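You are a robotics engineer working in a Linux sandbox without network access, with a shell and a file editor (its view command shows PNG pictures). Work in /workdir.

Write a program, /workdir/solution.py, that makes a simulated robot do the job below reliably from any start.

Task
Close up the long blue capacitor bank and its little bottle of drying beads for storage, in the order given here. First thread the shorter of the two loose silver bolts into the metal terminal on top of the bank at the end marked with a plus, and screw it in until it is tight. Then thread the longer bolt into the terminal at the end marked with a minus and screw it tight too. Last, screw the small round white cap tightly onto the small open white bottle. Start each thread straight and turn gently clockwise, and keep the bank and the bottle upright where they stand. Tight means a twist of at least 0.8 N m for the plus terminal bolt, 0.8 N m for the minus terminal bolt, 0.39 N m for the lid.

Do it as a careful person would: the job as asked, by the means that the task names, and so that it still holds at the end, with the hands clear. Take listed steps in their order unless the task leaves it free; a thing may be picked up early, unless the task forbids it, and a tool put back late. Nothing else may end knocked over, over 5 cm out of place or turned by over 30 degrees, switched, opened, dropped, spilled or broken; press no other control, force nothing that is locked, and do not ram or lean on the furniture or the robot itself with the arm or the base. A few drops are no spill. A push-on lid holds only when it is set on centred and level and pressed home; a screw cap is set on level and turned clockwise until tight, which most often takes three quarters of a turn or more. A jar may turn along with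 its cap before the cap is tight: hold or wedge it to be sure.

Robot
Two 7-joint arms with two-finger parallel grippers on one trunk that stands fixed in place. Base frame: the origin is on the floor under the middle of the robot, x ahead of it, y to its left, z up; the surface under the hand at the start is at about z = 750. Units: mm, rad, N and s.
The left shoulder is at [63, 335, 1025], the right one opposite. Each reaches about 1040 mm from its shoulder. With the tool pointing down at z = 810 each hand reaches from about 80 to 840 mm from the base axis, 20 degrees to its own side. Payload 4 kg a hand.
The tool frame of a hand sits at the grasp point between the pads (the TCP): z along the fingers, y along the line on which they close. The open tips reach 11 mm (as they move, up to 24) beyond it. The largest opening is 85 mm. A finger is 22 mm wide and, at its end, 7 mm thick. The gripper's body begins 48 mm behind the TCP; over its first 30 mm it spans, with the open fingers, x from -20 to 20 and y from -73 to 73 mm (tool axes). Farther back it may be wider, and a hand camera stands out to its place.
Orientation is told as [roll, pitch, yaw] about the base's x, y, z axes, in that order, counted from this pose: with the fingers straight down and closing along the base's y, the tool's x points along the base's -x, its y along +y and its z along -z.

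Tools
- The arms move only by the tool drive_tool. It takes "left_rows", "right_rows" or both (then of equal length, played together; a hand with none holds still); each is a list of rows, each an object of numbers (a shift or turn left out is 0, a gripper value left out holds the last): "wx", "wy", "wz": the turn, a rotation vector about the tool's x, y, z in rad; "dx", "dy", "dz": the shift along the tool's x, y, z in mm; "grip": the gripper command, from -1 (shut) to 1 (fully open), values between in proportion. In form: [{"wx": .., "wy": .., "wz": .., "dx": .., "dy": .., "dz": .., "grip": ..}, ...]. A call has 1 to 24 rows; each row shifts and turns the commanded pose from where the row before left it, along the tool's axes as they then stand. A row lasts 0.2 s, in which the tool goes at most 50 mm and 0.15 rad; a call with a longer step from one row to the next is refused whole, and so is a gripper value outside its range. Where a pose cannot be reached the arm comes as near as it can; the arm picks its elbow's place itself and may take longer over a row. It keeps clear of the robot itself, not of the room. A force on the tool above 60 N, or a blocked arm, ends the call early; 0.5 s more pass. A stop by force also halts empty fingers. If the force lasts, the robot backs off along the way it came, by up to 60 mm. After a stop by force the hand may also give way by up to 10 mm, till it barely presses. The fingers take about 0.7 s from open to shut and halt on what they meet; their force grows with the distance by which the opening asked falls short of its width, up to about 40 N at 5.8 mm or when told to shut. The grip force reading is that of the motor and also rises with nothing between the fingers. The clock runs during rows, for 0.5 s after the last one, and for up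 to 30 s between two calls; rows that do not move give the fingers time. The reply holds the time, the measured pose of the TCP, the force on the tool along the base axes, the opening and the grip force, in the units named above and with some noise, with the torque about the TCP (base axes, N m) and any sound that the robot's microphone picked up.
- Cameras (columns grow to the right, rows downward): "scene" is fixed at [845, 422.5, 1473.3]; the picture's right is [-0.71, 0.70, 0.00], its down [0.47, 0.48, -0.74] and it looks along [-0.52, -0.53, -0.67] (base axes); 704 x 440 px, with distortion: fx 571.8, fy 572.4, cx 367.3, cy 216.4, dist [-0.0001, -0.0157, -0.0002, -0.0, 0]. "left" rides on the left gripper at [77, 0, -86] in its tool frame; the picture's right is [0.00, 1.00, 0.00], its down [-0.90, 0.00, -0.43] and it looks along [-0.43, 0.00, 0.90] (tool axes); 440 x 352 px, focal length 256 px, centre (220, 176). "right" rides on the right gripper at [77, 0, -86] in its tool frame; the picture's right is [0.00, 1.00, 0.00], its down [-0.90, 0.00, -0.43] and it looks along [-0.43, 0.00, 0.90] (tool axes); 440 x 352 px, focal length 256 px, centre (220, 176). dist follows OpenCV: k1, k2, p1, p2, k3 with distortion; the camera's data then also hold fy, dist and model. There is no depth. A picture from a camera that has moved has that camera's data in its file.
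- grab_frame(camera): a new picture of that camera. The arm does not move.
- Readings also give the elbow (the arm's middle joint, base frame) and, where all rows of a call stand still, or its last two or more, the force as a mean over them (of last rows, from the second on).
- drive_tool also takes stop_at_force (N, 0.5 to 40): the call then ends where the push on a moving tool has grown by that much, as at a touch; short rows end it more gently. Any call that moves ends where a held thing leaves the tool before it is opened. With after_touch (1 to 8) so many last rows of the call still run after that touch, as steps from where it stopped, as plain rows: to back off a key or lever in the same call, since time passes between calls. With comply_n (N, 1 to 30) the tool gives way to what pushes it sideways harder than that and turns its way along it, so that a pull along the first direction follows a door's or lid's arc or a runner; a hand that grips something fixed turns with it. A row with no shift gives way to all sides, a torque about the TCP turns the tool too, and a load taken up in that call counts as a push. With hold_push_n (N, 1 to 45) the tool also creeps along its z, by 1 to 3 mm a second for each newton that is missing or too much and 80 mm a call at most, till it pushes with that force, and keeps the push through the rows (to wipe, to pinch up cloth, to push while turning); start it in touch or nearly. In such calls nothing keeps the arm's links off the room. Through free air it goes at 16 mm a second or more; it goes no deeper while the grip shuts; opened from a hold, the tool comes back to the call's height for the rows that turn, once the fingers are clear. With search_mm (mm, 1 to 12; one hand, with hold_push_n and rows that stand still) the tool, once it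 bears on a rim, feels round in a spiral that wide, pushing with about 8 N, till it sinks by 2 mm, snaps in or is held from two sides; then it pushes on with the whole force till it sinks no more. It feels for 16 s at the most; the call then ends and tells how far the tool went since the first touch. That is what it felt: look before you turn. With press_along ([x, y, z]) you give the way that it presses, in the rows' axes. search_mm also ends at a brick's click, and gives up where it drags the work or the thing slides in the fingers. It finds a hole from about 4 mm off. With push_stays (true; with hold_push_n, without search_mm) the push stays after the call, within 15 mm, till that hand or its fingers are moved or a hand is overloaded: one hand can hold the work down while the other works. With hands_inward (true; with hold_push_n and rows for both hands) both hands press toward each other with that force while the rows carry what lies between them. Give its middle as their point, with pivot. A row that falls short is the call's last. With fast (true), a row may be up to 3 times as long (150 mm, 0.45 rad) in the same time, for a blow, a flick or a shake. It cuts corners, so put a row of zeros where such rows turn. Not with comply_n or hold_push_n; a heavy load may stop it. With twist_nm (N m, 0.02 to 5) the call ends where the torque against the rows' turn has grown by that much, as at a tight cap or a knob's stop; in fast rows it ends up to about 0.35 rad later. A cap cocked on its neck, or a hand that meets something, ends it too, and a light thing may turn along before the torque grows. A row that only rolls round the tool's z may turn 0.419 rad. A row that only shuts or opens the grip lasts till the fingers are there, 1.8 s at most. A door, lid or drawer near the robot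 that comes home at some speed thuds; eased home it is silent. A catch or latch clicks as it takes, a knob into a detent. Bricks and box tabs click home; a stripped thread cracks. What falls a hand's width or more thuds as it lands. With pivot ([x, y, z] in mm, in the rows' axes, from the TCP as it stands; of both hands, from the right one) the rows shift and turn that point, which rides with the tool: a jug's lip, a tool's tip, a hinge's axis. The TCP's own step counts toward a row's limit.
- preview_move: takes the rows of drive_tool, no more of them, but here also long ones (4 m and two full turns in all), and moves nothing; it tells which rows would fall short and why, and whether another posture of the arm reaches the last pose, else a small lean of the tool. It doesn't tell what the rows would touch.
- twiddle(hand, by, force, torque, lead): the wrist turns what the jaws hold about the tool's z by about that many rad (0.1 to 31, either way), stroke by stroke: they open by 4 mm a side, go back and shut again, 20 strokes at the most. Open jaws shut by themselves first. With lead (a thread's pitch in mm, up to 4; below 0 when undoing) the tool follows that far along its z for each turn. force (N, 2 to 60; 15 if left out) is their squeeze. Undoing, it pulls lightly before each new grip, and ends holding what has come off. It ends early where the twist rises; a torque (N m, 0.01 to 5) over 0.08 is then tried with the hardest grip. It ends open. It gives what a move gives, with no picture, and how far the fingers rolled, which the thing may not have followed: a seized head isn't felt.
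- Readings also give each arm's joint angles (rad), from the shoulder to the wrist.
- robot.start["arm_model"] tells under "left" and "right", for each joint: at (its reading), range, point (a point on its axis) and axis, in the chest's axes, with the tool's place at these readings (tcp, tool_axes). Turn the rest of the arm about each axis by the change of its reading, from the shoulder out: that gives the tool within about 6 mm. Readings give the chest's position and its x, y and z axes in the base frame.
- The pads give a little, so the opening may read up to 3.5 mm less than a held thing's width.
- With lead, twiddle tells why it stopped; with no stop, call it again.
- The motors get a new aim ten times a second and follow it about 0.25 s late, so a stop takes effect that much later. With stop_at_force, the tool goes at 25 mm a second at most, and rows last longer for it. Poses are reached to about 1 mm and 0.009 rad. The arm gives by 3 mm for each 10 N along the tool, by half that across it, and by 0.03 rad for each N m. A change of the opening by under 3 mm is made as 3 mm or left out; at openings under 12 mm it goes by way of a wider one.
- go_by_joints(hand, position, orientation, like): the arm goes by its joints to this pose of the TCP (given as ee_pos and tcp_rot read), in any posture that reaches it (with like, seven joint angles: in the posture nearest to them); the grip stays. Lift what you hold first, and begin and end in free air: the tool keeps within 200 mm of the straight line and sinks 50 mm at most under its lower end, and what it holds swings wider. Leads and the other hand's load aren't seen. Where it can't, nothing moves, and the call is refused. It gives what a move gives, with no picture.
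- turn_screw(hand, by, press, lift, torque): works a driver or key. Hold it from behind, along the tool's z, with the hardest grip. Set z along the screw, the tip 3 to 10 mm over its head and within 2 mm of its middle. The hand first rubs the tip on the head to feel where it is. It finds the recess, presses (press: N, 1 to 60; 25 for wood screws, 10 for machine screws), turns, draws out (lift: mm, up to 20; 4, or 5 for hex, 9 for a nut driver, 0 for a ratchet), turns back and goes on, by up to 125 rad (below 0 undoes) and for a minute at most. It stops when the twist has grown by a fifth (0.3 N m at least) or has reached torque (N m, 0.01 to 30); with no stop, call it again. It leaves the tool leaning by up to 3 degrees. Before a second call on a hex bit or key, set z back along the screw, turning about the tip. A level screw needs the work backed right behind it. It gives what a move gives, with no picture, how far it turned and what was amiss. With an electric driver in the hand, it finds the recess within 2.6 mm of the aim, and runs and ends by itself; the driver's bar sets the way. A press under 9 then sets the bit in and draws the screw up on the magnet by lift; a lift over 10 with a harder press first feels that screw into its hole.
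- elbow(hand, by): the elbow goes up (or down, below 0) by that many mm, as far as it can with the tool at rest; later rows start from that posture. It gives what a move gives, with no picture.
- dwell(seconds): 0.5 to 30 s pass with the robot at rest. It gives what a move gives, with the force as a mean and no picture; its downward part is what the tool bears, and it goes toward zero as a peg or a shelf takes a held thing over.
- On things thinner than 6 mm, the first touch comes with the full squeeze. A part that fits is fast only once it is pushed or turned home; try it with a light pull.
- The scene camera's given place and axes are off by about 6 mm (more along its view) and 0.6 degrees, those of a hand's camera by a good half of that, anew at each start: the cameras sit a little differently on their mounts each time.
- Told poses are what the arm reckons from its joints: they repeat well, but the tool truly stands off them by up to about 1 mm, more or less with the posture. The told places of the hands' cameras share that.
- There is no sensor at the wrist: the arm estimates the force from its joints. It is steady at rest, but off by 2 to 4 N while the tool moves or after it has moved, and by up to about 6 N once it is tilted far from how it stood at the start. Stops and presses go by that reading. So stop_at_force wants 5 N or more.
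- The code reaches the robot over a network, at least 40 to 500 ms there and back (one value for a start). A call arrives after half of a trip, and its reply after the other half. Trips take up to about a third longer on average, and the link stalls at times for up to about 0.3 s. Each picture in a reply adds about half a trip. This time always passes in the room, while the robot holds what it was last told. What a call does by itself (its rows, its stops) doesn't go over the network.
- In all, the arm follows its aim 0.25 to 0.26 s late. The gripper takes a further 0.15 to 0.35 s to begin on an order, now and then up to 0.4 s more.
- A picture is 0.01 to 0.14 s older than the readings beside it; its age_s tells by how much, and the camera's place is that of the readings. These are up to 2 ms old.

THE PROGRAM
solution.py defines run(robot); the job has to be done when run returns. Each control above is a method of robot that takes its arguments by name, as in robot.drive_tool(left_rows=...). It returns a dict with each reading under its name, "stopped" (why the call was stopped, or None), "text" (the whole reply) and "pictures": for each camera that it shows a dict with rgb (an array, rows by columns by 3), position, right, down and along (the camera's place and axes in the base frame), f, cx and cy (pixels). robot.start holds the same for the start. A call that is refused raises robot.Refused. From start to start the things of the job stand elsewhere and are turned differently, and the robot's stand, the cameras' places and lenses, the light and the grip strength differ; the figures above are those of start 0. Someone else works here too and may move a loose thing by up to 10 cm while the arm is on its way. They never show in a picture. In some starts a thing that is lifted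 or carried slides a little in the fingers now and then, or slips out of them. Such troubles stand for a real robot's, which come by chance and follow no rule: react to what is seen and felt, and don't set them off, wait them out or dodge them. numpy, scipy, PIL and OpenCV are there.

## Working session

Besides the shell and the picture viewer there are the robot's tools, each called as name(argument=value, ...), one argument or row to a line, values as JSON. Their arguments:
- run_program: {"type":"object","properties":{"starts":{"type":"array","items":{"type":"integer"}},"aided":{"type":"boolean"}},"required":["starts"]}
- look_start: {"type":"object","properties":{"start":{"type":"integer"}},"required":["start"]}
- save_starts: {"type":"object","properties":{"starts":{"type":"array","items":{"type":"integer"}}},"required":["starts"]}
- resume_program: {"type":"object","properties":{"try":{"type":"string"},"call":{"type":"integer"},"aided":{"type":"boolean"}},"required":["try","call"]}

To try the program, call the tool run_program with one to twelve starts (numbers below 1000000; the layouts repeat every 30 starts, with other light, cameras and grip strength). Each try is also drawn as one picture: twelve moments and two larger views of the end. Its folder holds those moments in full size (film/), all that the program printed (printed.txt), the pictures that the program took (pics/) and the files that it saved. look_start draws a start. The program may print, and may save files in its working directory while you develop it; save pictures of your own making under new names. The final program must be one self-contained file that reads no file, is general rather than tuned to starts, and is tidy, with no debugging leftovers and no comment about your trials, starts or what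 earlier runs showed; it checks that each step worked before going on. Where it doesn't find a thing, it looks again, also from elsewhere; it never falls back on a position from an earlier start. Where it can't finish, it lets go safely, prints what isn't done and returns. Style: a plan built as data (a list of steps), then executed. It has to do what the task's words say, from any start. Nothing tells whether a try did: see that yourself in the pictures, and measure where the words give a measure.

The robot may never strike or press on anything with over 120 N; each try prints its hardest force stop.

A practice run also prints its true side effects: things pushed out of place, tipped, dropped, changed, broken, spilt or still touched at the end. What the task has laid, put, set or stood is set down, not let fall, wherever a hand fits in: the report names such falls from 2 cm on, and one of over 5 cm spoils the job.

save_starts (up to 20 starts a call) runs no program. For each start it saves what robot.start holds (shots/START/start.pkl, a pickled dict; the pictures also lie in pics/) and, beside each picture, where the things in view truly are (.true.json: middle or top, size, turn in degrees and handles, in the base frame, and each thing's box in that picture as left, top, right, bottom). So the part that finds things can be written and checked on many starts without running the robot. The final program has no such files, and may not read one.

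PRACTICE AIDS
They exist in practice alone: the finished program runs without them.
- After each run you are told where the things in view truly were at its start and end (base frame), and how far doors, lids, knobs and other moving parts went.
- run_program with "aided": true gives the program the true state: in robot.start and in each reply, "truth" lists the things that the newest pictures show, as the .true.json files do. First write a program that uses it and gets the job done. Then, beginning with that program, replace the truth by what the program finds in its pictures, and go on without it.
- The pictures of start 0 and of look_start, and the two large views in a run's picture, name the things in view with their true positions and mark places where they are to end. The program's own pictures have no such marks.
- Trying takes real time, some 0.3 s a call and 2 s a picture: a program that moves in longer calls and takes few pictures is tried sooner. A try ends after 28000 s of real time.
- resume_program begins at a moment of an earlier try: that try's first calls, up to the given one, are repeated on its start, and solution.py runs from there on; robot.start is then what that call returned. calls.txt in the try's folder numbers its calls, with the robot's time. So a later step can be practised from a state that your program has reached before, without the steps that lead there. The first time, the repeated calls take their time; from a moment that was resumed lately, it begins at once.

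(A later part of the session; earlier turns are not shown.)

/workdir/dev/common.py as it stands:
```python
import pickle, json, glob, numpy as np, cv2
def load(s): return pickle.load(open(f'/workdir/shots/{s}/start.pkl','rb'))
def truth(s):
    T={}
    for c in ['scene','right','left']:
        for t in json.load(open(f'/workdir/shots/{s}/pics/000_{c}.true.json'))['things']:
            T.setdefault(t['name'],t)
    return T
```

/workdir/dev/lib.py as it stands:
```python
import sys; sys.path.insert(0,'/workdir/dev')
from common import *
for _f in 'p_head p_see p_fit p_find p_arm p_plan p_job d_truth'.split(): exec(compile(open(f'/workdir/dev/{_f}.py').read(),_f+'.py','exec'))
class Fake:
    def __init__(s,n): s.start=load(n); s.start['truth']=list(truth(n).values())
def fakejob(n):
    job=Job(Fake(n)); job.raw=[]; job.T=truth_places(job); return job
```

```bash
cd /workdir/runs; short(){ sed -E 's/ el \[[^]]*\]//; s/\] \[-?[0-9]+\.[0-9], [^]]*\] F/] F/' | cut -c1-130; }
grep -h "side touch\|top touch" 035_start*/printed.txt | cut -c1-100; t=$(grep "STEP.*tighten the long" 035_start98/printed.txt | head -1 | cut -d' ' -f2); awk -v t=$t '$1>t+22 && $1<t+48' 035_start98/trace.txt | short; grep -h -B1 "truth.*bank" 035_start{92,93,98,99,100,101}/printed.txt | grep stroke | cut -c1-40
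```

```text
  side touch [633.4, -305.9, 904.2] yaw [0.29, 79.98, 174.18] F [-4.1, -2.9, 6.1] T [-0.06, 0.39, 0.
  top touch [647.1, -307.5, 912.0] yaw [0.0, 0.0, -95.97] F [0.2, -0.1, 0.5] T [0.03, -0.01, -0.14] 
  side touch [505.1, 2.4, 904.2] yaw [-0.17, 79.7, 95.8] F [-4.1, -1.5, 0.5] T [-0.07, -0.21, 0.6] 4
  top touch [505.6, -11.5, 911.6] yaw [0.11, -0.11, -173.89] F [0.3, 0.5, -0.1] T [-0.09, 0.0, 0.0] 
  side touch [684.2, -278.3, 904.5] yaw [0.11, 79.93, -173.89] F [2.2, -0.7, -1.5] T [0.17, -0.17, -
  side touch [559.9, 112.1, 904.5] yaw [-1.2, 80.1, -169.48] F [-2.0, 2.6, 0.0] T [-0.32, -0.06, -0.
  top touch [576.1, 115.4, 911.5] yaw [0.0, 0.11, 101.99] F [0.1, 0.5, 0.7] T [-0.05, 0.04, 0.08] 38
  side touch [498.1, -216.6, 903.6] yaw [0.11, 80.33, -83.71] F [-1.6, 2.1, 1.7] T [-0.69, 0.02, -0.
  top touch [495.5, -201.5, 911.4] yaw [-0.29, 0.11, -174.01] F [-0.7, -2.1, 0.5] T [0.36, -0.2, 0.1
  side touch [599.3, -264.5, 905.1] yaw [-0.17, 80.27, 149.77] F [-1.6, 0.7, -1.8] T [-0.32, -0.45, 
  top touch [611.8, -272.5, 911.9] yaw [0.11, -0.11, -120.09] F [1.9, -0.8, -0.3] T [0.17, 0.35, -0.
  side touch [570.1, 67.8, 903.8] yaw [0.92, 79.76, 120.72] F [-0.1, -3.8, 0.2] T [0.08, -0.12, 0.42
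  top touch [574.5, 55.7, 914.9] yaw [-0.4, 0.0, -150.0] F [0.2, -0.5, 0.8] T [0.12, 0.07, 0.01] 37.
  side touch [640.0, -257.7, 903.5] yaw [0.4, 79.7, 174.29] F [-0.9, -3.3, -1.0] T [0.03, -0.19, 0.5
  top touch [654.0, -256.8, 911.9] yaw [0.0, 0.4, -95.8] F [-0.5, -1.8, 0.0] T [0.28, 0.03, 0.03] 37
  side touch [510.2, -280.3, 904.8] yaw [-0.17, 79.87, 161.8] F [0.3, 0.9, -0.4] T [0.09, -0.06, -0.
  top touch [522.3, -286.0, 911.6] yaw [0.29, 0.23, -108.12] F [0.3, 0.5, 0.3] T [-0.04, 0.09, 0.02]
  side touch [504.8, 54.7, 903.4] yaw [0.0, 80.27, 95.91] F [-0.7, 0.9, 1.5] T [0.24, 0.0, 0.23] 40.
  top touch [506.1, 41.6, 911.5] yaw [0.11, 0.11, -174.24] F [0.4, 0.1, 0.4] T [0.06, 0.12, -0.06] 3
706.2 drive l 4 [570.1, -249.6, 975.5] [0, 80, 173] F [0.1, -4.3, 0.8] 40.0  
709.3 drive l 3 [570.4, -249.7, 918.1] [2, 80, 176] F [-0.9, -5.3, 0.7] 40.0  
710.2 drive l 2 [611.2, -253.5, 918.2] [0, 80, 174] F [-0.2, -5.2, -2.2] 40.0  
711.2 drive l 2 [609.5, -254.1, 918.0] [0, 80, 174] F [0.5, -5.7, -1.7] 40.0  
713.3 drive l 4 [639.6, -256.3, 909.9] [0, 80, 174] F [-1.7, -5.3, 0.8] 40.0  
714.2 drive l 2 [639.4, -257.6, 911.4] [0, 80, 174] F [0.5, -4.1, -2.1] 40.0  
715.2 drive l 2 [640.3, -256.9, 911.4] [0, 80, 174] F [0.5, -3.5, -1.1] 40.0  
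716.1 drive l 2 [639.6, -257.9, 910.6] [0, 80, 174] F [-1.2, -3.6, 1.3] 40.0  
719.1 drive l 12 [639.5, -257.8, 902.7] [0, 80, 174] F [-1.0, -3.8, 3.2] 40.0  
721.1 drive l 3 [639.4, -257.8, 902.5] [-1, 81, 173] F [-0.1, -5.3, -0.9] 52.0  
722.6 drive r 3 [480.6, -586.4, 1059.8] [0, 0, 149] F [-1.1, -1.3, -0.4] 37.9  
724.2 drive l 3 [639.4, -257.8, 902.6] [-1, 81, 173] F [-0.3, -5.2, -1.1] 40.0  
725.3 drive l 3 [570.6, -249.9, 914.5] [1, 80, 175] F [-1.0, -3.8, -1.6] 40.0  
726.9 drive l 5 [570.3, -249.7, 1059.4] [1, 80, 175] F [-1.2, -5.5, -0.9] 40.0  
  stroke 0.10 total 5.53 tw 0.25 [575.5,
  stroke 0.72 total 5.52 tw 0.13 [496.1,
  stroke 0.47 total 5.48 tw 0.07 [612.0,
  stroke 0.29 total 2.35 tw -0.16 [575.1
  stroke 0.03 total 5.40 tw 0.08 [654.2,
  stroke 0.74 total 5.61 tw -0.04 [521.9
  stroke 0.05 total 5.39 tw -0.04 [506.5
  stroke 0.64 total 5.71 tw -0.27 [647.2
  stroke 0.30 total 5.43 tw -0.09 [505.6
  stroke 0.17 total 5.42 tw 0.02 [699.0,
```

```bash
cd /workdir/runs; for s in 92 98 99 100; do grep -A7 "side grip" 035_start$s/printed.txt | grep -v "^STEP" | cut -c1-110; done 2>&1 | grep -v "side grip\|turned"; ls 035_start100/pics | tail -3; grep -n "grab_frame" 035_start100/calls.txt | sed -n '78,84p'
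```

```text
  sight bottle [546.92, 226.68, 814.0] off [-0.04, -0.83, 0.0] 64.14 0.71
      truth silica gel bottle [547.0, 227.0, 782.0] -116.0 0 None
      truth lid [547.0, 227.0, 915.0] -170.0 0 None
  sight cap [547.1, 226.65, 920.6] off [0.8, -0.5, 0.0] 0.0 0.82
  touch [547.0, 226.9, 834.3] yaw [0.0, 0.29, -104.79] F [-0.6, -1.7, 2.0] T [0.23, -0.06, 0.15] 30.4 stopped 
  cap top 820.4
  sight bottle [514.41, 391.42, 814.0] off [0.74, -0.19, 0.0] -0.48 0.78
      truth silica gel bottle [514.0, 392.0, 782.0] 4.0 0 None
      truth lid [514.0, 391.0, 914.0] -128.0 0 None
  sight cap [514.89, 390.09, 920.4] off [0.4, -0.93, 0.0] 0.0 0.87
  touch [513.4, 392.6, 834.8] yaw [-0.11, 0.0, -68.81] F [0.2, -1.6, 1.9] T [0.19, -0.02, 0.03] 30.4 stopped i
  cap top 820.5
  sight bottle [487.1, 161.4, 814.0] off [-2.05, 0.35, 0.0] 111.76 0.82
      truth silica gel bottle [488.0, 162.0, 782.0] -69.0 0 None
      truth lid [489.0, 161.0, 916.0] 55.0 0 None
  sight cap [488.9, 160.17, 921.4] off [-0.44, -0.88, 0.0] 0.0 0.9
  touch [487.3, 162.8, 840.2] yaw [-0.11, -0.11, -154.7] F [-0.7, 3.1, 1.0] T [-0.43, 0.0, 0.05] 30.0 stopped 
  cap top 826.0
  sight bottle [456.84, 417.12, 814.0] off [0.38, -1.33, 0.0] 31.04 0.78
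      truth silica gel bottle [457.0, 417.0, 782.0] 32.0 0 None
      truth lid [457.0, 418.0, 916.0] -127.0 0 None
  sight cap [456.91, 417.6, 921.8] off [-0.04, -0.52, 0.0] 0.0 0.92
  touch [457.7, 418.1, 839.4] yaw [0.4, -0.11, -69.1] F [-0.8, 0.1, 2.6] T [0.04, -0.28, 0.25] 30.4 stopped in
  cap top 825.7
553_right.png
555_right.json
555_right.png
381:381 873.0 s grab_frame
383:383 875.0 s grab_frame
385:385 876.9 s grab_frame
387:387 878.8 s grab_frame
389:389 881.2 s grab_frame
400:400 906.8 s grab_frame
402:402 912.5 s grab_frame
```

```bash
cd /workdir/dev; cat mk.sh; wc -l p_*.py d_truth.py lib.py; cat p_head.py p_see.py
```

```text
#!/bin/bash
cd /workdir/dev; cat p_head.py p_see.py p_fit.py p_find.py p_arm.py p_plan.py p_job.py d_truth.py "$@" > ../solution.py
  224 p_arm.py
  120 p_find.py
   42 p_fit.py
   87 p_head.py
  511 p_job.py
   74 p_plan.py
  128 p_see.py
   46 d_truth.py
    7 lib.py
 1239 total
"""Screw two bolts into a capacitor bank and a cap onto a bottle. Units: mm, rad, N, N m."""
import collections
import contextlib
import functools
import operator

import cv2
import numpy as np
from scipy.optimize import least_squares
from scipy.spatial.transform import Rotation

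TABLE = 750.0
BANK_TOP, BANK_RADIUS, SIGN_INWARD = TABLE + 140.0, 31.0, 49.0
TERMINAL_Z, TERMINAL_RADIUS, TERMINAL_SPAN = TABLE + 143.0, 11.0, 326.0
BOLT_LENGTH = {"short bolt": 52.0, "long bolt": 68.0}
WASHER_UP, WASHER_RADIUS, FLANGE_RADIUS, HEAD_WIDTH = 9.3, 14.0, 8.6, 13.5
PITCH, THREAD_DEPTH = 1.25, 8.0
SEAT_Z = TERMINAL_Z + WASHER_UP - THREAD_DEPTH
CAP_HEIGHT, CAP_RADIUS = 12.0, 15.3
MOUTH_Z, MOUTH_AXES = TABLE + 64.0, (10.5, 7.0)

FINGERTIP, PAD_HALF_WIDTH, CAMERA_OFFSET, WRIST_BACK = 23.5, 11.0, 77.0, 310.0
BACK_OFF, SWING_HEIGHT, LONGEST_STRETCH, FARTHEST_LOOK = 70.0, TABLE + 310.0, 724.0, 640.0
BOLT_TWIST, CAP_TWIST, TRIES = 0.8, 0.39, 3
OUTLOOKS = ([(490, 420, 0), (440, 230, 0), (600, 170, 0), (400, -20, -90)], [(490, -330, 0), (440, -200, 0), (600, -130, 0), (400, -60, 90)])
TRUNK = [(np.array([x, y, 0.0]),) * 2 + (50.0, top) for x, y, top in [(20, 0, 2000), (60, 330, 1025), (60, -330, 1025)]]
UP = np.array([0.0, 0.0, 1.0])
QUARTER = np.pi / 2
by_score = operator.itemgetter(0)


class Setback(Exception):
    """A step did not work out; it may be tried again."""


class OutOfReach(Setback):
    """An arm fell short of a pose."""


def turn(vector):
    return Rotation.from_rotvec(vector).as_matrix()


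def turn_of(matrix):
    return Rotation.from_matrix(matrix).as_rotvec()


def heading(angle):
    angle = np.asarray(angle, float)
    return np.stack([np.cos(angle), np.sin(angle), 0 * angle], -1)


def bearing(vector):
    return np.arctan2(vector[..., 1], vector[..., 0])


def at_height(point, z):
    return np.array([point[0], point[1], z], float)


def apart(a, b):
    return np.hypot(a[0] - b[0], a[1] - b[1])


def wrap(angle):
    return (angle + np.pi) % (2 * np.pi) - np.pi


def ramp(value, zero, one):
    return np.clip((value - zero) / (one - zero), 0, 1)


def unit(vector):
    return vector / np.linalg.norm(vector)


def rigid(matrix):
    u, _, vt = np.linalg.svd(np.array(matrix, float))
    return u @ vt


def pointing(angle, dip=QUARTER):
    """Tool axes that point along a bearing, dip below level, with the camera above or ahead."""
    x = np.sin(dip) * heading(angle) + np.cos(dip) * UP
    z = np.cos(dip) * heading(angle) - np.sin(dip) * UP
    return np.stack([x, np.cross(z, x), z], -1)


class View:
    """A hand camera's picture; error is that camera's mounting error in its own axes."""

    def __init__(self, picture, error=np.zeros(6)):
        self.picture = picture
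        self.rgb = np.asarray(picture["rgb"], np.float32)
        axes = rigid([picture["right"], picture["down"], picture["along"]])
        self.place = np.array(picture["position"], float) + error[:3] @ axes
        self.axes = turn(error[3:]) @ axes
        self.focal, self.middle = picture["f"], np.array([picture["cx"], picture["cy"]])

    def project(self, points):
        local = (points - self.place) @ self.axes.T
        return local[..., :2] / np.maximum(local[..., 2:], 1.0) * self.focal + self.middle

    def on_plane(self, pixel, z):
        ray = np.append((pixel - self.middle) / self.focal, 1.0) @ self.axes
        return self.place + ray * (z - self.place[2]) / ray[2]

    def sees(self, points, margin=2):
        pixels = self.project(points)
        return ((pixels > margin) & (pixels < np.array(self.rgb.shape[1::-1]) - 1 - margin)).all(-1)

    def colours(self, points):
        pixels = self.project(points).astype(np.float32)
        found = cv2.remap(self.rgb, pixels, None, cv2.INTER_CUBIC, borderMode=cv2.BORDER_REPLICATE)
        return found.clip(0, 255)

    def pixel_size(self, point):
        return np.linalg.norm(point - self.place) / self.focal


class Patch:
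    """A view redrawn as from straight above, true to scale at the height of centre."""

    def __init__(self, view, centre, half, step):
        self.step = step
        span = np.arange(-round(half / step), round(half / step) + 1) * step
        self.points = np.dstack([*np.meshgrid(span, span), np.zeros((len(span),) * 2)]) + centre
        self.rgb, self.seen = view.colours(self.points), view.sees(self.points)
        self.grey = self.rgb.mean(-1) + 4
        self.pixel = max(view.pixel_size(at_height(view.place, centre[2])), 0.8)
        tone = cv2.GaussianBlur(np.sqrt(self.rgb + 4), (0, 0), max(0.6 * self.pixel / step, 0.7))
        down, right = np.gradient(tone, step / self.pixel, axis=(0, 1))
        slope = right + 1j * down
        power, direction = (abs(slope) ** 2).sum(-1), (slope ** 2).sum(-1) * self.seen
        strongest = cv2.dilate(power, np.ones((2 * round(self.pixel / step) + 1,) * 2))
        self.edges, self.grain, self.busy = direction / (strongest + 0.04), direction / (power + 0.01), power / (power + 0.15)

    def follows(self, a, b, angle):
        t = np.linspace(0, 2 * np.pi, 256, endpoint=False)
        rim = (a * np.cos(t) + 1j * b * np.sin(t)) * np.exp(1j * angle) / self.step
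        normal = np.exp(2j * (angle + np.arctan2(a * np.sin(t), b * np.cos(t))))
        half = int(a / self.step) + 1
        kernel = np.zeros((2 * half + 1,) * 2, np.complex64)
        np.add.at(kernel, (np.rint(rim.imag).astype(int) + half, np.rint(rim.real).astype(int) + half), normal / len(t))
        return sum(cv2.filter2D(part(self.edges).astype(np.float32), -1, part(kernel).copy()) for part in (np.real, np.imag))

    def outline(self, a, b=None, angle=0.0):
        """How well an edge follows an ellipse about each point, and none runs just outside it."""
        b, gap = b or a, 2.5 * self.pixel
        return self.follows(a, b, angle) - 0.7 * self.follows(a + gap, b + gap, angle).clip(0)

    def mean(self, values, outer, inner=-1.0):
        span = np.arange(-int(outer / self.step), int(outer / self.step) + 1) * self.step
        radius = np.hypot(*np.meshgrid(span, span))
        kernel = ((radius <= outer) & (radius > inner)).astype(np.float32)
        return cv2.filter2D(values.astype(np.float32), -1, kernel / kernel.sum())

    def roughness(self, outer, inner=-1.0):
        mean = self.mean(self.grey, outer, inner)
        return np.sqrt(np.maximum(self.mean(self.grey ** 2, outer, inner) / mean ** 2 - 1, 0))

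    def blue(self):
        return self.rgb[..., 2] > 1.25 * self.rgb[..., :2].max(-1) + 4

    def plain(self):
        return self.rgb.min(-1) + 12 > 0.45 * self.rgb.max(-1)

    def peaks(self, score, least):
        size = 2 * int(12 / self.step) + 1
        top = (score > least) & (score >= cv2.dilate(score, np.ones((size, size), np.uint8)))
        return sorted(zip(score[top], self.points[top]), key=by_score, reverse=True)


def on_table(patch):
    return ramp(patch.mean(patch.plain() & (patch.grey > 0.3 * np.median(patch.grey)), 27, 18), 0.5, 0.8)


def terminal_score(layer, z=TERMINAL_Z, radius=TERMINAL_RADIUS):
    patch = layer(z)
    blue = patch.blue()
    return (patch.outline(radius) * ramp(patch.mean(blue, radius + 15, radius + 3), 0.1, 0.35)
            * ramp(patch.mean(blue, 9), 0.7, 0.3))


def bolt_score(layer):
    foot, flanges = layer(TABLE + WASHER_UP), []
    for length in BOLT_LENGTH.values():
        head = layer(TABLE + length - 6)
        flanges.append(cv2.dilate(head.outline(FLANGE_RADIUS), np.ones((3, 3))).clip(0)
                       * ramp(head.roughness(8), 0.03, 0.08) * ramp(head.mean(head.plain(), 8), 0.5, 0.8))
    return np.sqrt(foot.outline(WASHER_RADIUS).clip(0) * np.max(flanges, 0)) * on_table(foot)


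def cap_score(layer):
    patch = layer(TABLE + CAP_HEIGHT)
    lighter = patch.mean(patch.grey, 12) / patch.mean(patch.grey, 21, 17)
    return (patch.outline(CAP_RADIUS) * ramp(patch.roughness(11), 0.13, 0.07) * on_table(patch)
            * patch.mean(patch.plain(), 12) * ramp(lighter, 0.85, 1.0))


def mouth_score(layer):
    patch = layer(MOUTH_Z)
    oval = np.max([patch.outline(*MOUTH_AXES, angle) for angle in np.arange(8) * np.pi / 8], 0)
    darker = patch.mean(patch.grey, 5) / patch.mean(patch.grey, 15, 11.5)
    return (oval * ramp(darker, 0.6, 0.35) * ramp(patch.roughness(16, 12), 0.45, 0.25)
            * ramp(patch.mean(patch.plain(), 16, 11), 0.6, 0.9))


KINDS = {
    "terminal": (terminal_score, TERMINAL_Z),
    "washer": (lambda layer: terminal_score(layer, SEAT_Z + 2, WASHER_RADIUS), SEAT_Z + 2),
    "bolt": (bolt_score, TABLE + WASHER_UP),
    "cap": (cap_score, TABLE + CAP_HEIGHT),
    "bottle": (mouth_score, MOUTH_Z),
}
```

```bash
cd /workdir/dev; cat p_fit.py p_find.py
```

```text
def fit_outline(view, guess, search, a, b=None):
    """Centre, turn and quality of the level circle or ellipse that is seen near guess."""
    patch = Patch(view, guess, search + a + 6, 0.4)
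    near = np.linalg.norm(patch.points - guess, axis=-1) <= search
    angles = np.arange(12) * np.pi / 12 if b else [0.0]
    scores = np.array([patch.outline(a, b, angle) * near for angle in angles])
    best = np.unravel_index(scores.argmax(), scores.shape)
    centre, angle, grown = patch.points[best[1:]].copy(), angles[best[0]], 0.0
    t = np.linspace(0, 2 * np.pi, 120, endpoint=False)
    for reach in (1.8, 1.2):
        rim = np.c_[a * np.cos(t), (b or a) * np.sin(t), 0 * t] @ turn(angle * UP).T
        normal = heading(angle + np.arctan2(a * np.sin(t), (b or a) * np.cos(t)))
        offsets = grown + np.linspace(-reach, reach, 41) * patch.pixel
        profile = view.colours(centre + rim[:, None] + normal[:, None] * offsets[:, None])
        slope = np.linalg.norm(np.gradient(cv2.GaussianBlur(profile, (0, 0), 3, sigmaY=1), axis=1), axis=-1)
        edge = slope.argmax(1)
        side_wall = normal @ (view.place - centre) > 0.12 * (view.place[2] - centre[2]) + 0.25 * apart(view.place, centre)
        used = (edge > 3) & (edge < 37) & ~side_wall
        if used.sum() < 20:
            return centre, angle, 0.0
        model = np.c_[normal[:, :2], np.ones(len(t)), np.cross(rim, normal)[:, 2]][used]
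        prior = np.array([0.0, 0.0, 1.0, 1.0])
        fit = least_squares(lambda x: np.r_[model @ x - offsets[edge[used]], prior * x],
                            np.zeros(4), loss="cauchy", f_scale=0.2 * patch.pixel)
        centre[:2] += fit.x[:2]
        grown, angle = fit.x[2], angle + fit.x[3]
    agreeing = (abs(fit.fun[:-4]) < 0.35 * patch.pixel).sum() / (~side_wall).sum()
    return centre, angle, agreeing * ramp(scores.max(), 0.1, 0.25)


def mount_error(views, centres):
    """The camera's mounting error from several sightings of one point, and the misfit left."""
    pixels = [view.project(centre) for view, centre in zip(views, centres)]

    def misfit(x):
        seen = [View(view.picture, x[:6]).on_plane(pixel, centres[0][2])[:2] for view, pixel in zip(views, pixels)]
        return np.r_[np.ravel(seen - x[6:]), x[:3] / 25, x[3:6] / 0.05]

    fit = least_squares(misfit, np.r_[np.zeros(6), centres[0][:2]], loss="soft_l1", f_scale=0.3, x_scale="jac")
    return fit.x[:6], at_height(fit.x[6:], centres[0][2]), abs(fit.fun[:-6]).max()


def score_map(view, kind, centre, half, step):
    score, height = KINDS[kind]
    layer = functools.lru_cache(None)(lambda z: Patch(view, at_height(centre, z), half, step))
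    return layer(height), score(layer)


def support(views, kind, point):
    """How much the better half of the views that take in point show such a thing there."""
    scores = []
    for view in views:
        if view.sees(point, 10):
            patch, score = score_map(view, kind, point, 45, 1.0)
            scores.append(score[np.linalg.norm(patch.points - point, axis=-1) < 7].max())
    return np.mean(sorted(scores + [0.0], reverse=True)[:max(2, (len(scores) + 1) // 2)])


def spots(views, kind):
    """Places where some view shows what may be such a thing."""
    peaks, places = [], []
    for view in views:
        patch, score = score_map(view, kind, view.on_plane(view.middle, TABLE), 380, 1.25)
        peaks += patch.peaks(score, 0.12)[:4]
    for _, place in sorted(peaks, key=by_score, reverse=True):
        if all(apart(place, other) > 12 for other in places):
            places.append(place)
    return places


def candidates(views, kind):
    """Support and place of each spot, best first."""
    return sorted(((support(views, kind, place), place) for place in spots(views, kind)), key=by_score, reverse=True)


def bolt_parts(tip, axis, length):
    """Rim points of a bolt's shank, washer, nut, flange and head."""
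    across, t = unit(np.cross(axis, [0.3, 0.1, 1.0])), np.arange(24)[:, None] * np.pi / 12
    ring = np.cos(t) * across + np.sin(t) * np.cross(axis, across)
    sizes = [(0, length - 7, 4), (WASHER_UP - 1.6, WASHER_UP, WASHER_RADIUS), (10, 18, 7),
             (length - 8, length - 6, FLANGE_RADIUS), (length - 6, length - 0.5, 7)]
    return [np.r_[tip + low * axis + radius * ring, tip + high * axis + radius * ring] for low, high, radius in sizes]


def correlate(image, kernel):
    return cv2.matchTemplate(np.asarray(image, np.float32), np.asarray(kernel, np.float32), cv2.TM_CCORR)


def silhouette_match(view, parts, search):
    """For each level shift of the parts: how well edges follow their outline, and how much of it is in sight."""
    z = np.vstack(parts)[:, 2].mean()
    flat = [view.place + (part - view.place) * (z - view.place[2]) / (part[:, 2:] - view.place[2]) for part in parts]
    low, high = np.vstack(flat).min(0), np.vstack(flat).max(0)
    centre, half = (low + high) / 2, int((high - low).max() / 2) + 9
    patch, mask = Patch(view, centre, half + search, 1.0), np.zeros((4 * half + 2,) * 2, np.uint8)
    for part in flat:
        corners = np.rint(((part - centre)[:, :2] + half + 0.25) * 32).astype(np.int32)
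        cv2.fillConvexPoly(mask, cv2.convexHull(corners), 1, shift=4)
    mask = cv2.resize(mask.astype(np.float32), None, fx=0.5, fy=0.5, interpolation=cv2.INTER_AREA)
    down, right = np.gradient(cv2.GaussianBlur(mask, (0, 0), 0.7))
    rim = np.hypot(down, right)
    outline = (right + 1j * down) ** 2 / (rim + 1e-6) / rim.sum()
    band = abs(cv2.distanceTransform((mask < 0.5).astype(np.uint8), cv2.DIST_L2, 3) - 2.5 * patch.pixel - 3) < 2
    bank = cv2.morphologyEx(patch.blue().astype(np.uint8), cv2.MORPH_OPEN, np.ones((5, 5)))
    free = (1 - cv2.dilate(bank, np.ones((7, 7)))) * patch.seen
    edges = sum(correlate(part(patch.grain) * free, part(outline)) for part in (np.real, np.imag))
    return cv2.dilate(edges, np.ones((3, 3))) - 0.5 * correlate(patch.busy * free, band / band.sum()), correlate(free, rim / rim.sum())


def bolt_match(views, tip, axis, length, search=8):
    """How much the views show a bolt of that length and direction near tip, and where its tip then is."""
    total, weights = np.zeros((2 * search + 1,) * 2), 0.3
    for view in views:
        if view.sees(np.array([tip, tip + length * axis]), 8).all() and apart(view.place, tip) < 1.5 * (view.place[2] - tip[2]):
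            match, in_sight = silhouette_match(view, bolt_parts(tip, axis, length), search)
            weight = in_sight * min(1.0, 1.2 / view.pixel_size(tip)) ** 2
            total, weights = total + weight * match, weights + weight * in_sight
    score = total / weights
    y, x = np.unravel_index(score.argmax(), score.shape)
    return score[y, x], tip + [x - search, y - search, 0]


def cross_bar(views, terminal, other):
    """How dark the cross bar of the sign beside a terminal is, as a share of its long bar."""
    along = unit(at_height(other - terminal, 0))
    span = np.arange(-24, 25) * 0.5
    grid = at_height(terminal, BANK_TOP) + (SIGN_INWARD + span[None, :, None]) * along + span[:, None, None] * np.cross(UP, along)
    bar = np.zeros((23, 23))
    for columns in (slice(1, 8), slice(15, 22)):
        bar[10:13, columns], bar[5:8, columns], bar[15:18, columns] = -2, 1, 1
    sums = np.zeros(2)
    for view in views:
        tone = np.log(view.colours(grid)[..., 2] + 10)
        tone = np.minimum(tone, np.median(tone) + 0.1)
        long_bar, cross = correlate(tone, bar), correlate(tone, bar.T)
        best = (long_bar + 0.5 * cross.clip(0)).argmax()
        sums += cross.flat[best], long_bar.flat[best]
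    return sums[0] / max(sums[1], 4.0)


def other_things(views, bare):
    """Points of the table, 20 mm apart, that no view shows bare; the table is bare round the point bare."""
    patches = [Patch(view, np.array([560.0, 0.0, TABLE]), 760, 2.5) for view in views]
    points = patches[0].points
    free, seen = np.zeros((2,) + points.shape[:2], np.uint8)
    for view, patch in zip(views, patches):
        near = patch.seen & (np.linalg.norm(points - view.place, axis=-1) < 620)
        calm = near & (patch.mean(patch.busy, 5) < 0.25) & patch.plain()
        if calm.sum() > 100:
            shade = np.log((cv2.blur(patch.rgb, (3, 3)) + 8) / (np.median(patch.rgb[calm], 0) + 8))
            alike = calm & (abs(shade - shade[..., 1:2]).max(-1) < 0.22) & (shade[..., 1] > -0.9)
            free |= cv2.morphologyEx(alike.astype(np.uint8), cv2.MORPH_OPEN, np.ones((7, 7)))
            seen |= near
    labels = cv2.connectedComponents(free)[1]
    around = labels[(free > 0) & (np.linalg.norm(points - bare, axis=-1) < 100)]
    if not len(around):
        return np.zeros((0, 3))
    table, hull = (labels == np.bincount(around).argmax()).astype(np.uint8), np.zeros_like(free)
    cv2.fillConvexPoly(hull, cv2.convexHull(cv2.findNonZero(table)), 1)
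    things = cv2.morphologyEx(cv2.erode(hull, np.ones((13, 13))) & seen & (1 - table), cv2.MORPH_OPEN, np.ones((9, 9)))
    return points[::8, ::8][(things - cv2.erode(things, np.ones((17, 17))))[::8, ::8] > 0]
```

```bash
cd /workdir/dev; cat p_arm.py p_plan.py d_truth.py lib.py
```

```text
BODY_BALLS = np.array(
    [(0, 51, -62, 17), (0, -51, -62, 17), (0, 0, -62, 20), (0, 0, -125, 42), (80, 0, -100, 24), (0, 0, -175, 46), (55, 0, -160, 30)]
    + [(43 * np.cos(t), 43 * np.sin(t), -92, 11) for t in np.arange(12) * np.pi / 6])
JOINT_FREEDOM = np.array([1, 1, 0.1, 1, 1, 1, 1])


def beside(points, start, end):
    """Level distance of points (x, y) from the line between start and end."""
    along, offset = np.subtract(end, start)[:2], points - start[:2]
    share = np.clip(offset @ along / (along @ along + 1e-9), 0, 1)
    return np.linalg.norm(offset - share[..., None] * along, axis=-1)


def clearance(balls, posts, table=True):
    """Least gap between balls (x, y, z, radius) and upright posts and walls or the table."""
    gap = balls[..., 2] - (TABLE if table else -np.inf)
    for start, end, radius, top in posts:
        out, above = beside(balls[..., :2], start, end) - radius, balls[..., 2] - top
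        gap = np.minimum(gap, np.where((out > 0) & (above > 0), np.hypot(out, above), np.maximum(out, above)))
    return (gap - balls[..., 3]).min(-1)


def hand_balls(position, axes, opening):
    """Balls that fill the hand: first four for the fingers, then the body with its camera."""
    fingers = [(0, side * (opening / 2 + out), z, 11) for side in (1, -1) for out, z in [(-2, 8), (19, -23)]]
    balls = np.r_[fingers, BODY_BALLS]
    centres = position[..., None, :] + balls[:, :3] @ np.swapaxes(axes, -1, -2)
    return np.concatenate([centres, np.broadcast_to(balls[:, 3:], centres.shape[:-1] + (1,))], -1)


def roll_pitch_yaw(axes):
    return Rotation.from_matrix(axes @ np.diag([-1.0, 1.0, -1.0])).as_euler("xyz").tolist()


def row(shift=(0, 0, 0), rotation=(0, 0, 0)):
    return dict(zip(("dx", "dy", "dz", "wx", "wy", "wz"), map(float, (*shift, *rotation))))


def grip_row(opening):
    return {"grip": float(np.clip(opening / 42.5 - 1, -1, 1))}


class Link:
    """The line to the robot, with the newest readings."""

    def __init__(self, robot):
        self.robot, self.readings = robot, robot.start

    def call(self, tool, **arguments):
        self.readings = getattr(self.robot, tool)(**arguments)
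        return self.readings

    def drive(self, rows, **options):
        """Play rows ({arm: rows}); tells whether the call was stopped early."""
        count = max(map(len, rows.values()))
        for first in range(0, count, 24):
            part = {f"{arm.name}_rows": (own + [{}] * (count - len(own)))[first:first + 24] for arm, own in rows.items()}
            if self.call("drive_tool", **part, **options)["stopped"]:
                return True
        return False


class Arm:
    """One arm with its joint model, its gripper and its camera."""

    def __init__(self, link, name):
        self.link, self.name, self.camera_error, self.load = link, name, np.zeros(6), None
        start = link.robot.start
        model, chest, axes = start["arm_model"][name], np.array(start["chest position"]), np.array(start["chest axes"])
        self.rest, self.limits = np.array(model["at"]), np.array(model["range"]).T
        self.pivots, self.hinges = np.array(model["point"]) @ axes + chest, np.array(model["axis"]) @ axes
        self.rest_tcp, self.rest_axes = np.array(model["tcp"]) @ axes + chest, rigid(np.array(model["tool_axes"]) @ axes).T
        self.shoulder, self.spin = self.pivots[1], np.sign(self.hinges[6] @ self.rest_axes[:, 2])

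    def read(self, what):
        return np.array(self.link.readings[f"{self.name}_{what}"], float)

    @property
    def position(self):
        return self.read("ee_pos")

    @property
    def axes(self):
        return Rotation.from_euler("xyz", self.read("tcp_rot")).as_matrix() @ np.diag([-1.0, 1.0, -1.0])

    @property
    def opening(self):
        return float(self.read("opening"))

    @property
    def hanging(self):
        """How far a held thing reaches below the fingertips."""
        return self.load.hanging if self.load else 0.0

    def still_holds(self):
        return self.load is not None and abs(self.opening - self.load.width) < 2.5

    def view(self):
        return View(self.link.robot.grab_frame(camera=self.name)["pictures"][self.name], self.camera_error)

    @property
    def angle(self):
        """The bearing of the camera's side of the hand."""
        return bearing(np.cross(self.axes[:, 1], -UP))

    def twist(self, point):
        """The clockwise torque that the hand puts on what it holds, about the upright line through point."""
        return self.read("wrist_torque")[2] + np.cross(self.position - point, self.read("contact_force"))[2] / 1000

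    def facing(self, point):
        return bearing(point - self.shoulder)

    def stretch(self, position, axes):
        return np.linalg.norm(position - WRIST_BACK * axes[..., 2] - self.shoulder, axis=-1)

    def frames(self, joints):
        """TCP, tool axes, joint pivots and joint hinges for each row of joint angles."""
        rotation, shift, pivots, hinges = np.eye(3)[None], np.zeros((len(joints), 3)), [], []
        for pivot, hinge, angles in zip(self.pivots, self.hinges, (joints - self.rest).T):
            pivots.append(rotation @ pivot + shift)
            rotation = rotation @ turn(np.outer(angles, hinge))
            hinges.append(rotation @ hinge)
            shift = pivots[-1] - rotation @ pivot
        return rotation @ self.rest_tcp + shift, rotation @ self.rest_axes, np.stack(pivots, 1), np.stack(hinges, 1)

    def solve(self, positions, axes, joints, rounds=40):
        """Joint angles that reach the poses from the given ones, and which of them do."""
        for _ in range(rounds):
            tcp, tool, pivots, hinges = self.frames(joints)
            error = np.c_[(positions - tcp) / 400, turn_of(axes @ np.swapaxes(tool, 1, 2))]
            moves = np.concatenate([np.cross(hinges, tcp[:, None] - pivots) / 400, hinges], -1) * JOINT_FREEDOM[:, None]
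            step = (moves @ np.linalg.solve(np.swapaxes(moves, 1, 2) @ moves + 0.002 * np.eye(6), error[..., None]))[..., 0]
            step /= np.maximum(abs(step).max(1, keepdims=True) / 0.4, 1)
            joints = np.clip(joints + step * JOINT_FREEDOM, self.limits[0] + 0.1, self.limits[1] - 0.1)
        return joints, abs(error).max(1) < 0.004

    def follow(self, poses, scatter):
        """Joint angles along a series of poses, sought from a raised elbow, and which series are reached."""
        position, axes = poses[0]
        joints = scatter + [0, 0.6, 0, 1.6, 0, 0.6, 0]
        facing = self.facing(position - WRIST_BACK * axes[..., 2])
        joints[:, 0] -= self.spin * facing
        joints[:, 6] -= self.spin * wrap(bearing(np.cross(axes[..., 1], -UP)) - facing)
        series, reached = [], True
        for pose in poses:
            joints, there = self.solve(*pose, joints)
            reached = reached & there & (abs(joints - series[-1]).max(1) < 1.8 if series else True)
            series.append(joints)
        return series, reached

    def slack(self, series):
        return np.min([np.minimum(joints - self.limits[0], self.limits[1] - joints).min(1) for joints in series], 0)

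    def link_balls(self, joints):
        """Balls that fill the upper arm, the forearm and the wrist."""
        pivots = self.frames(joints)[2]
        centres = np.stack([pivots[:, i] + share * (pivots[:, j] - pivots[:, i])
                            for i, j, count in ((1, 3, 6), (3, 5, 5), (5, 6, 3)) for share in np.arange(count) / count][3:], 1)
        return np.concatenate([centres, np.full(centres.shape[:-1] + (1,), 50.0)], -1)

    def rows_to(self, position, axes, step=40.0):
        """Rows for a straight move; the wrist rolls the way that its last joint allows."""
        start, now = self.position, self.axes
        change = now.T @ axes
        roll = np.arctan2(change[1, 0] - change[0, 1], change[0, 0] + change[1, 1])
        swing = turn_of(change @ turn(-roll * UP))
        last = self.read("joint angles")[6] + self.spin * (roll - now[2, 2] * wrap(self.facing(position) - self.facing(start)))
        roll += self.spin * (wrap(last) - last)
        count = int(max(np.linalg.norm(position - start) / step, np.hypot(roll, np.linalg.norm(swing)) / 0.14)) + 1
        path = [now @ turn(swing * i / count) @ turn(roll * UP * i / count) for i in range(count + 1)]
        return [row(a.T @ (position - start) / count, turn_of(a.T @ b)) for a, b in zip(path, path[1:])]

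    def rows_about(self, point, angle, sink=0.0, step=0.14):
        """Rows that turn the tool clockwise about the upright line through point."""
        count = int(abs(angle) / step) + 1
        offset = self.position - point
        shift = turn(-angle / count * UP) @ offset - offset - sink / count * UP
        return [row(shift @ self.axes, -angle / count * UP @ self.axes)] * count

    def drive(self, rows, **options):
        return self.link.drive({self: rows}, **options)

    def move(self, position, axes=None, step=40.0, within=None, **options):
        """Go straight to a pose; with within, correct until the TCP is that near."""
        axes = self.axes if axes is None else axes
        for _ in range(4):
            if self.drive(self.rows_to(position, axes, step) + [{}], **options):
                raise Setback(f"the {self.name} hand was {self.link.readings['stopped']}")
            miss = np.linalg.norm(self.position - position)
            if miss < (within or 4.0):
                break
        if miss > 8:
            raise OutOfReach(f"the {self.name} hand cannot reach {np.round(position)}")

    def lower(self, most, force=5.0):
        """Go down until the tool touches something; tells whether it did."""
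        return self.drive([row(-UP @ self.axes)] * int(np.ceil(most)), stop_at_force=force)

    def settle(self, most):
        """Bring the fingertips down on a surface and rest just clear of it."""
        if not self.lower(most):
            raise Setback(f"the {self.name} hand met nothing on its way down")
        self.drive([row(UP @ self.axes), {}])

    def grip(self, opening):
        self.drive([grip_row(opening), {}, {}])
        return self.opening

    def swing_to(self, position, axes, joints):
        """Change over to a planned posture in free air; tells whether the robot did."""
        try:
            self.link.call("go_by_joints", hand=self.name, position=position.tolist(),
                           orientation=roll_pitch_yaw(axes), like=joints.tolist())
        except self.link.robot.Refused as reason:
            print(f"The {self.name} arm cannot swing over: {reason}")
            return False
        return np.linalg.norm(self.position - position) < 15

    def swing_upright(self, position, axes):
        """Go to a pose in free air with the elbow raised, where all joints have room."""
        joints = self.follow([(position[None], axes[None])], np.zeros((1, 7)))[0][0][0]
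        if abs(joints - self.read("joint angles")).max() < 0.9 or not self.swing_to(position, axes, joints):
            self.move(position, axes)

Load = collections.namedtuple("Load", "name width centre down hanging")
Hold = collections.namedtuple("Hold", "dip past low swing opening")
Turning = collections.namedtuple("Turning", "first stroke dip favour")
Stance = collections.namedtuple("Stance", "merit holder turner hold angle joints turning")

WASHER_HOLDS = [Hold(dip=np.radians(10), past=6.0, low=BANK_TOP + 1, swing=swing, opening=40.0) for swing in (0.46, 0.25)]
BOTTLE_HOLD = Hold(dip=np.radians(10), past=10.0, low=TABLE + 27, swing=0.0, opening=51.0)
WASHER_WAYS = [(hold, [Turning(first, hold.swing, dip, favour * hold.swing / 0.46) for first in (QUARTER, -QUARTER)
                       for dip, favour in [(QUARTER, 1.0), (QUARTER - 0.1, 0.5)]]) for hold in WASHER_HOLDS]
CAP_TURNINGS = [Turning(first, stroke, QUARTER, favour * (1 - 0.1 * abs(first - stroke / 2)))
                for stroke, favour in [(QUARTER, 1.0), (QUARTER / 2, 0.6)]
                for first in np.linspace(stroke - 2.2, 2.2, 9)]


def side_pose(point, angle, hold, back=0.0, lift=0.0):
    """Pose of a nearly level hand whose lowest pad corner lies a little past the axis at point."""
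    axes = pointing(angle, hold.dip)
    corner = at_height(point, hold.low + lift) + (hold.past - back) * heading(angle)
    return corner - axes @ [-PAD_HALF_WIDTH, 0, FINGERTIP], axes


def tips_at(point, angle, dip=QUARTER):
    """Pose of a hand from above whose shut fingertips are at point."""
    axes = pointing(angle, dip)
    return point - FINGERTIP * axes[..., 2], axes


def gap_between(balls, others):
    offsets = balls[..., :, None, :3] - others[..., None, :, :3]
    return (np.linalg.norm(offsets, axis=-1) - balls[..., :, None, 3] - others[..., None, :, 3]).min((-1, -2))


def side_holds(holder, posts, point, hold):
    """Merit, bearing and first posture of each way to hold from the side, with balls for its arm and hand."""
    angles = np.repeat(np.arange(60) * np.pi / 30, 12)
    scatter = np.random.default_rng(0).uniform(-1, 1, (len(angles), 7)) * [0.6, 0.3, 1.2, 0.2, 2.5, 1.5, 2.5]
    poses = [side_pose(point, angles, hold, BACK_OFF, SWING_HEIGHT - hold.low), side_pose(point, angles, hold, BACK_OFF),
             side_pose(point, angles, hold), side_pose(point, angles - hold.swing, hold)]
    joints, reached = holder.follow(poses, scatter)
    links = np.stack([holder.link_balls(posture) for posture in joints], 1)
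    hands = np.stack([hand_balls(*pose, hold.opening) for pose in poses], 1)
    resting = 4 if hold.low > BANK_TOP else 0
    merits = np.clip([reached, clearance(hands[..., resting:, :], posts, table=False).min(1) / 8,
                      clearance(links, posts).min(1) / 50, holder.slack(joints) / 0.4,
                      ramp(holder.frames(joints[2])[2][:, 3, 2], TABLE + 150, TABLE + 450)], 0, 1).prod(0)
    best = (np.argsort(-merits.reshape(60, -1), 1)[:, :3] + 12 * np.arange(60)[:, None]).ravel()
    return [(merits[i], angles[i], joints[0][i], links[i, 2:], hands[i, 2]) for i in best if merits[i] > 0.01]


def top_holds(turner, posts, point, dip):
    """Merit of reaching point from above at each of 60 bearings, with balls for the arm and the hand."""
    bearings = np.arange(60) * np.pi / 30
    pose = tips_at(np.tile(point, (60, 1)), bearings, dip)
    (joints,), reached = turner.follow([pose], np.zeros((60, 7)))
    hands, links = hand_balls(*pose, 40.0), turner.link_balls(joints)
    room = clearance(hands[:, 4 if point[2] > BANK_TOP else 0:], posts, table=False)
    return reached * ramp(abs(wrap(bearings - turner.facing(point))), 3.0, 2.0) * ramp(room, 0, 8), links, hands


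def stances(arms, posts, point, hold, turnings, liking=np.ones_like):
    """Ways for one hand to hold from the side while the other turns from above at point, best first."""
    found = []
    for holder, turner in (arms, arms[::-1]):
        above = {dip: top_holds(turner, posts, point, dip) for dip in {turning.dip for turning in turnings}}
        for merit, angle, joints, links, hand in side_holds(holder, posts, point, hold):
            for turning in turnings:
                ease, upper_links, upper_hand = above[turning.dip]
                swept = np.rint((angle + turning.first - np.linspace(0, turning.stroke, 9)) * 30 / np.pi).astype(int) % 60
                upper = np.r_[upper_links[swept[4]], upper_hand[swept[4]]]
                between = min(gap_between(links, upper).min(), gap_between(hand, upper_links[swept[4]]))
                total = merit * turning.favour * ease[swept].min() * ramp(between, 0, 70) * liking(angle)
                found.append(Stance(total, holder, turner, hold, angle, joints, turning))
    return sorted((stance for stance in found if stance.merit > 0.01), key=lambda stance: -stance.merit)
import pickle
LOG=open('log.txt','w') if __name__!='lib' else None
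def truth_places(job):
    T={}
    for t in job.link.robot.start.get('truth',[]): T[t['name']]=t
    for o in job.raw:
        for t in o.get('truth',[]): T[t['name']]=t
    b=T['supercapacitor bank']; u=heading(np.radians(b['yaw'])); c=np.array(b['centre'])
    job.places={'plus':at_height(c-159.2*u,893),'minus':at_height(c+166.8*u,893),'short bolt':at_height(T['plus terminal bolt']['centre'],759.3),'long bolt':at_height(T['minus terminal bolt']['centre'],759.3),'cap':at_height(T['lid']['centre'],762),'bottle':at_height(T['silica gel bottle']['centre'],814)}
    return T
def hook(job,robot):
    job.raw=[]; g=robot.grab_frame
    class P:
        def __getattr__(s,k): return getattr(robot,k)
        def grab_frame(s,camera):
            o=g(camera=camera); job.raw.append(o); return o
    job.link.robot=P()
    c=job.link.call; f=open('trace.txt','w')
    def call(tool,**k):
        o=c(tool,**k)
        for h in ('left','right'):
            if h+'_rows' in k or k.get('hand')==h:
                print(o['t'],tool[:5],h[0],len(k.get(h+'_rows',[])),o[h+'_ee_pos'],np.round(np.degrees(o[h+'_tcp_rot'])).astype(int).tolist(),np.round(o[h+'_joint angles'],1).tolist(),'el',np.round(o[h+'_elbow']).astype(int).tolist(),'F',o[h+'_contact_force'],o[h+'_opening'],(o['stopped'] or '')[:90],extra(o) or '',file=f,flush=True)
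        return o
    job.link.call=call
def st(arm,tag): say(tag,arm.position,'yaw',np.degrees(arm.read('tcp_rot')),'F',arm.read('contact_force'),'T',arm.read('wrist_torque'),arm.opening,(arm.link.readings['stopped'] or '')[:20], extra(arm.link.readings))
def extra(o): return [l for l in o['text'].split('\n') if l and not l.startswith(('left_','right_','chest','t:','left joints allow','right joints allow','stopped'))]
def tr(job,cam,*names):
    o=job.link.robot.grab_frame(camera=cam)
    for t in o.get('truth',[]):
        if any(n in t['name'] for n in names): say('      truth',t['name'],t['centre'],t.get('yaw'),t.get('tilt'))
def verbose(job,*arms):
    c=job.link.call
    def call(tool,**k):
        o=c(tool,**k)
        for a in arms: st(a,'    . '+a.name[0])
        return o
    job.link.call=call

def say(*a):
    print(*[np.round(x, 2).tolist() if isinstance(x, np.ndarray) else round(float(x), 2) if isinstance(x, float) else x for x in a], file=LOG, flush=True)
def yaws(job, arm):
    if 'truth' not in job.link.robot.start: return np.zeros(5)
    names=['plus terminal bolt','minus terminal bolt','supercapacitor bank','lid','silica gel bottle']
    T={t['name']:t for t in job.link.robot.grab_frame(camera=arm.name).get('truth',[])}
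    return np.array([T[n]['yaw'] if n in T else np.nan for n in names])
import sys; sys.path.insert(0,'/workdir/dev')
from common import *
for _f in 'p_head p_see p_fit p_find p_arm p_plan p_job d_truth'.split(): exec(compile(open(f'/workdir/dev/{_f}.py').read(),_f+'.py','exec'))
class Fake:
    def __init__(s,n): s.start=load(n); s.start['truth']=list(truth(n).values())
def fakejob(n):
    job=Job(Fake(n)); job.raw=[]; job.T=truth_places(job); return job
```

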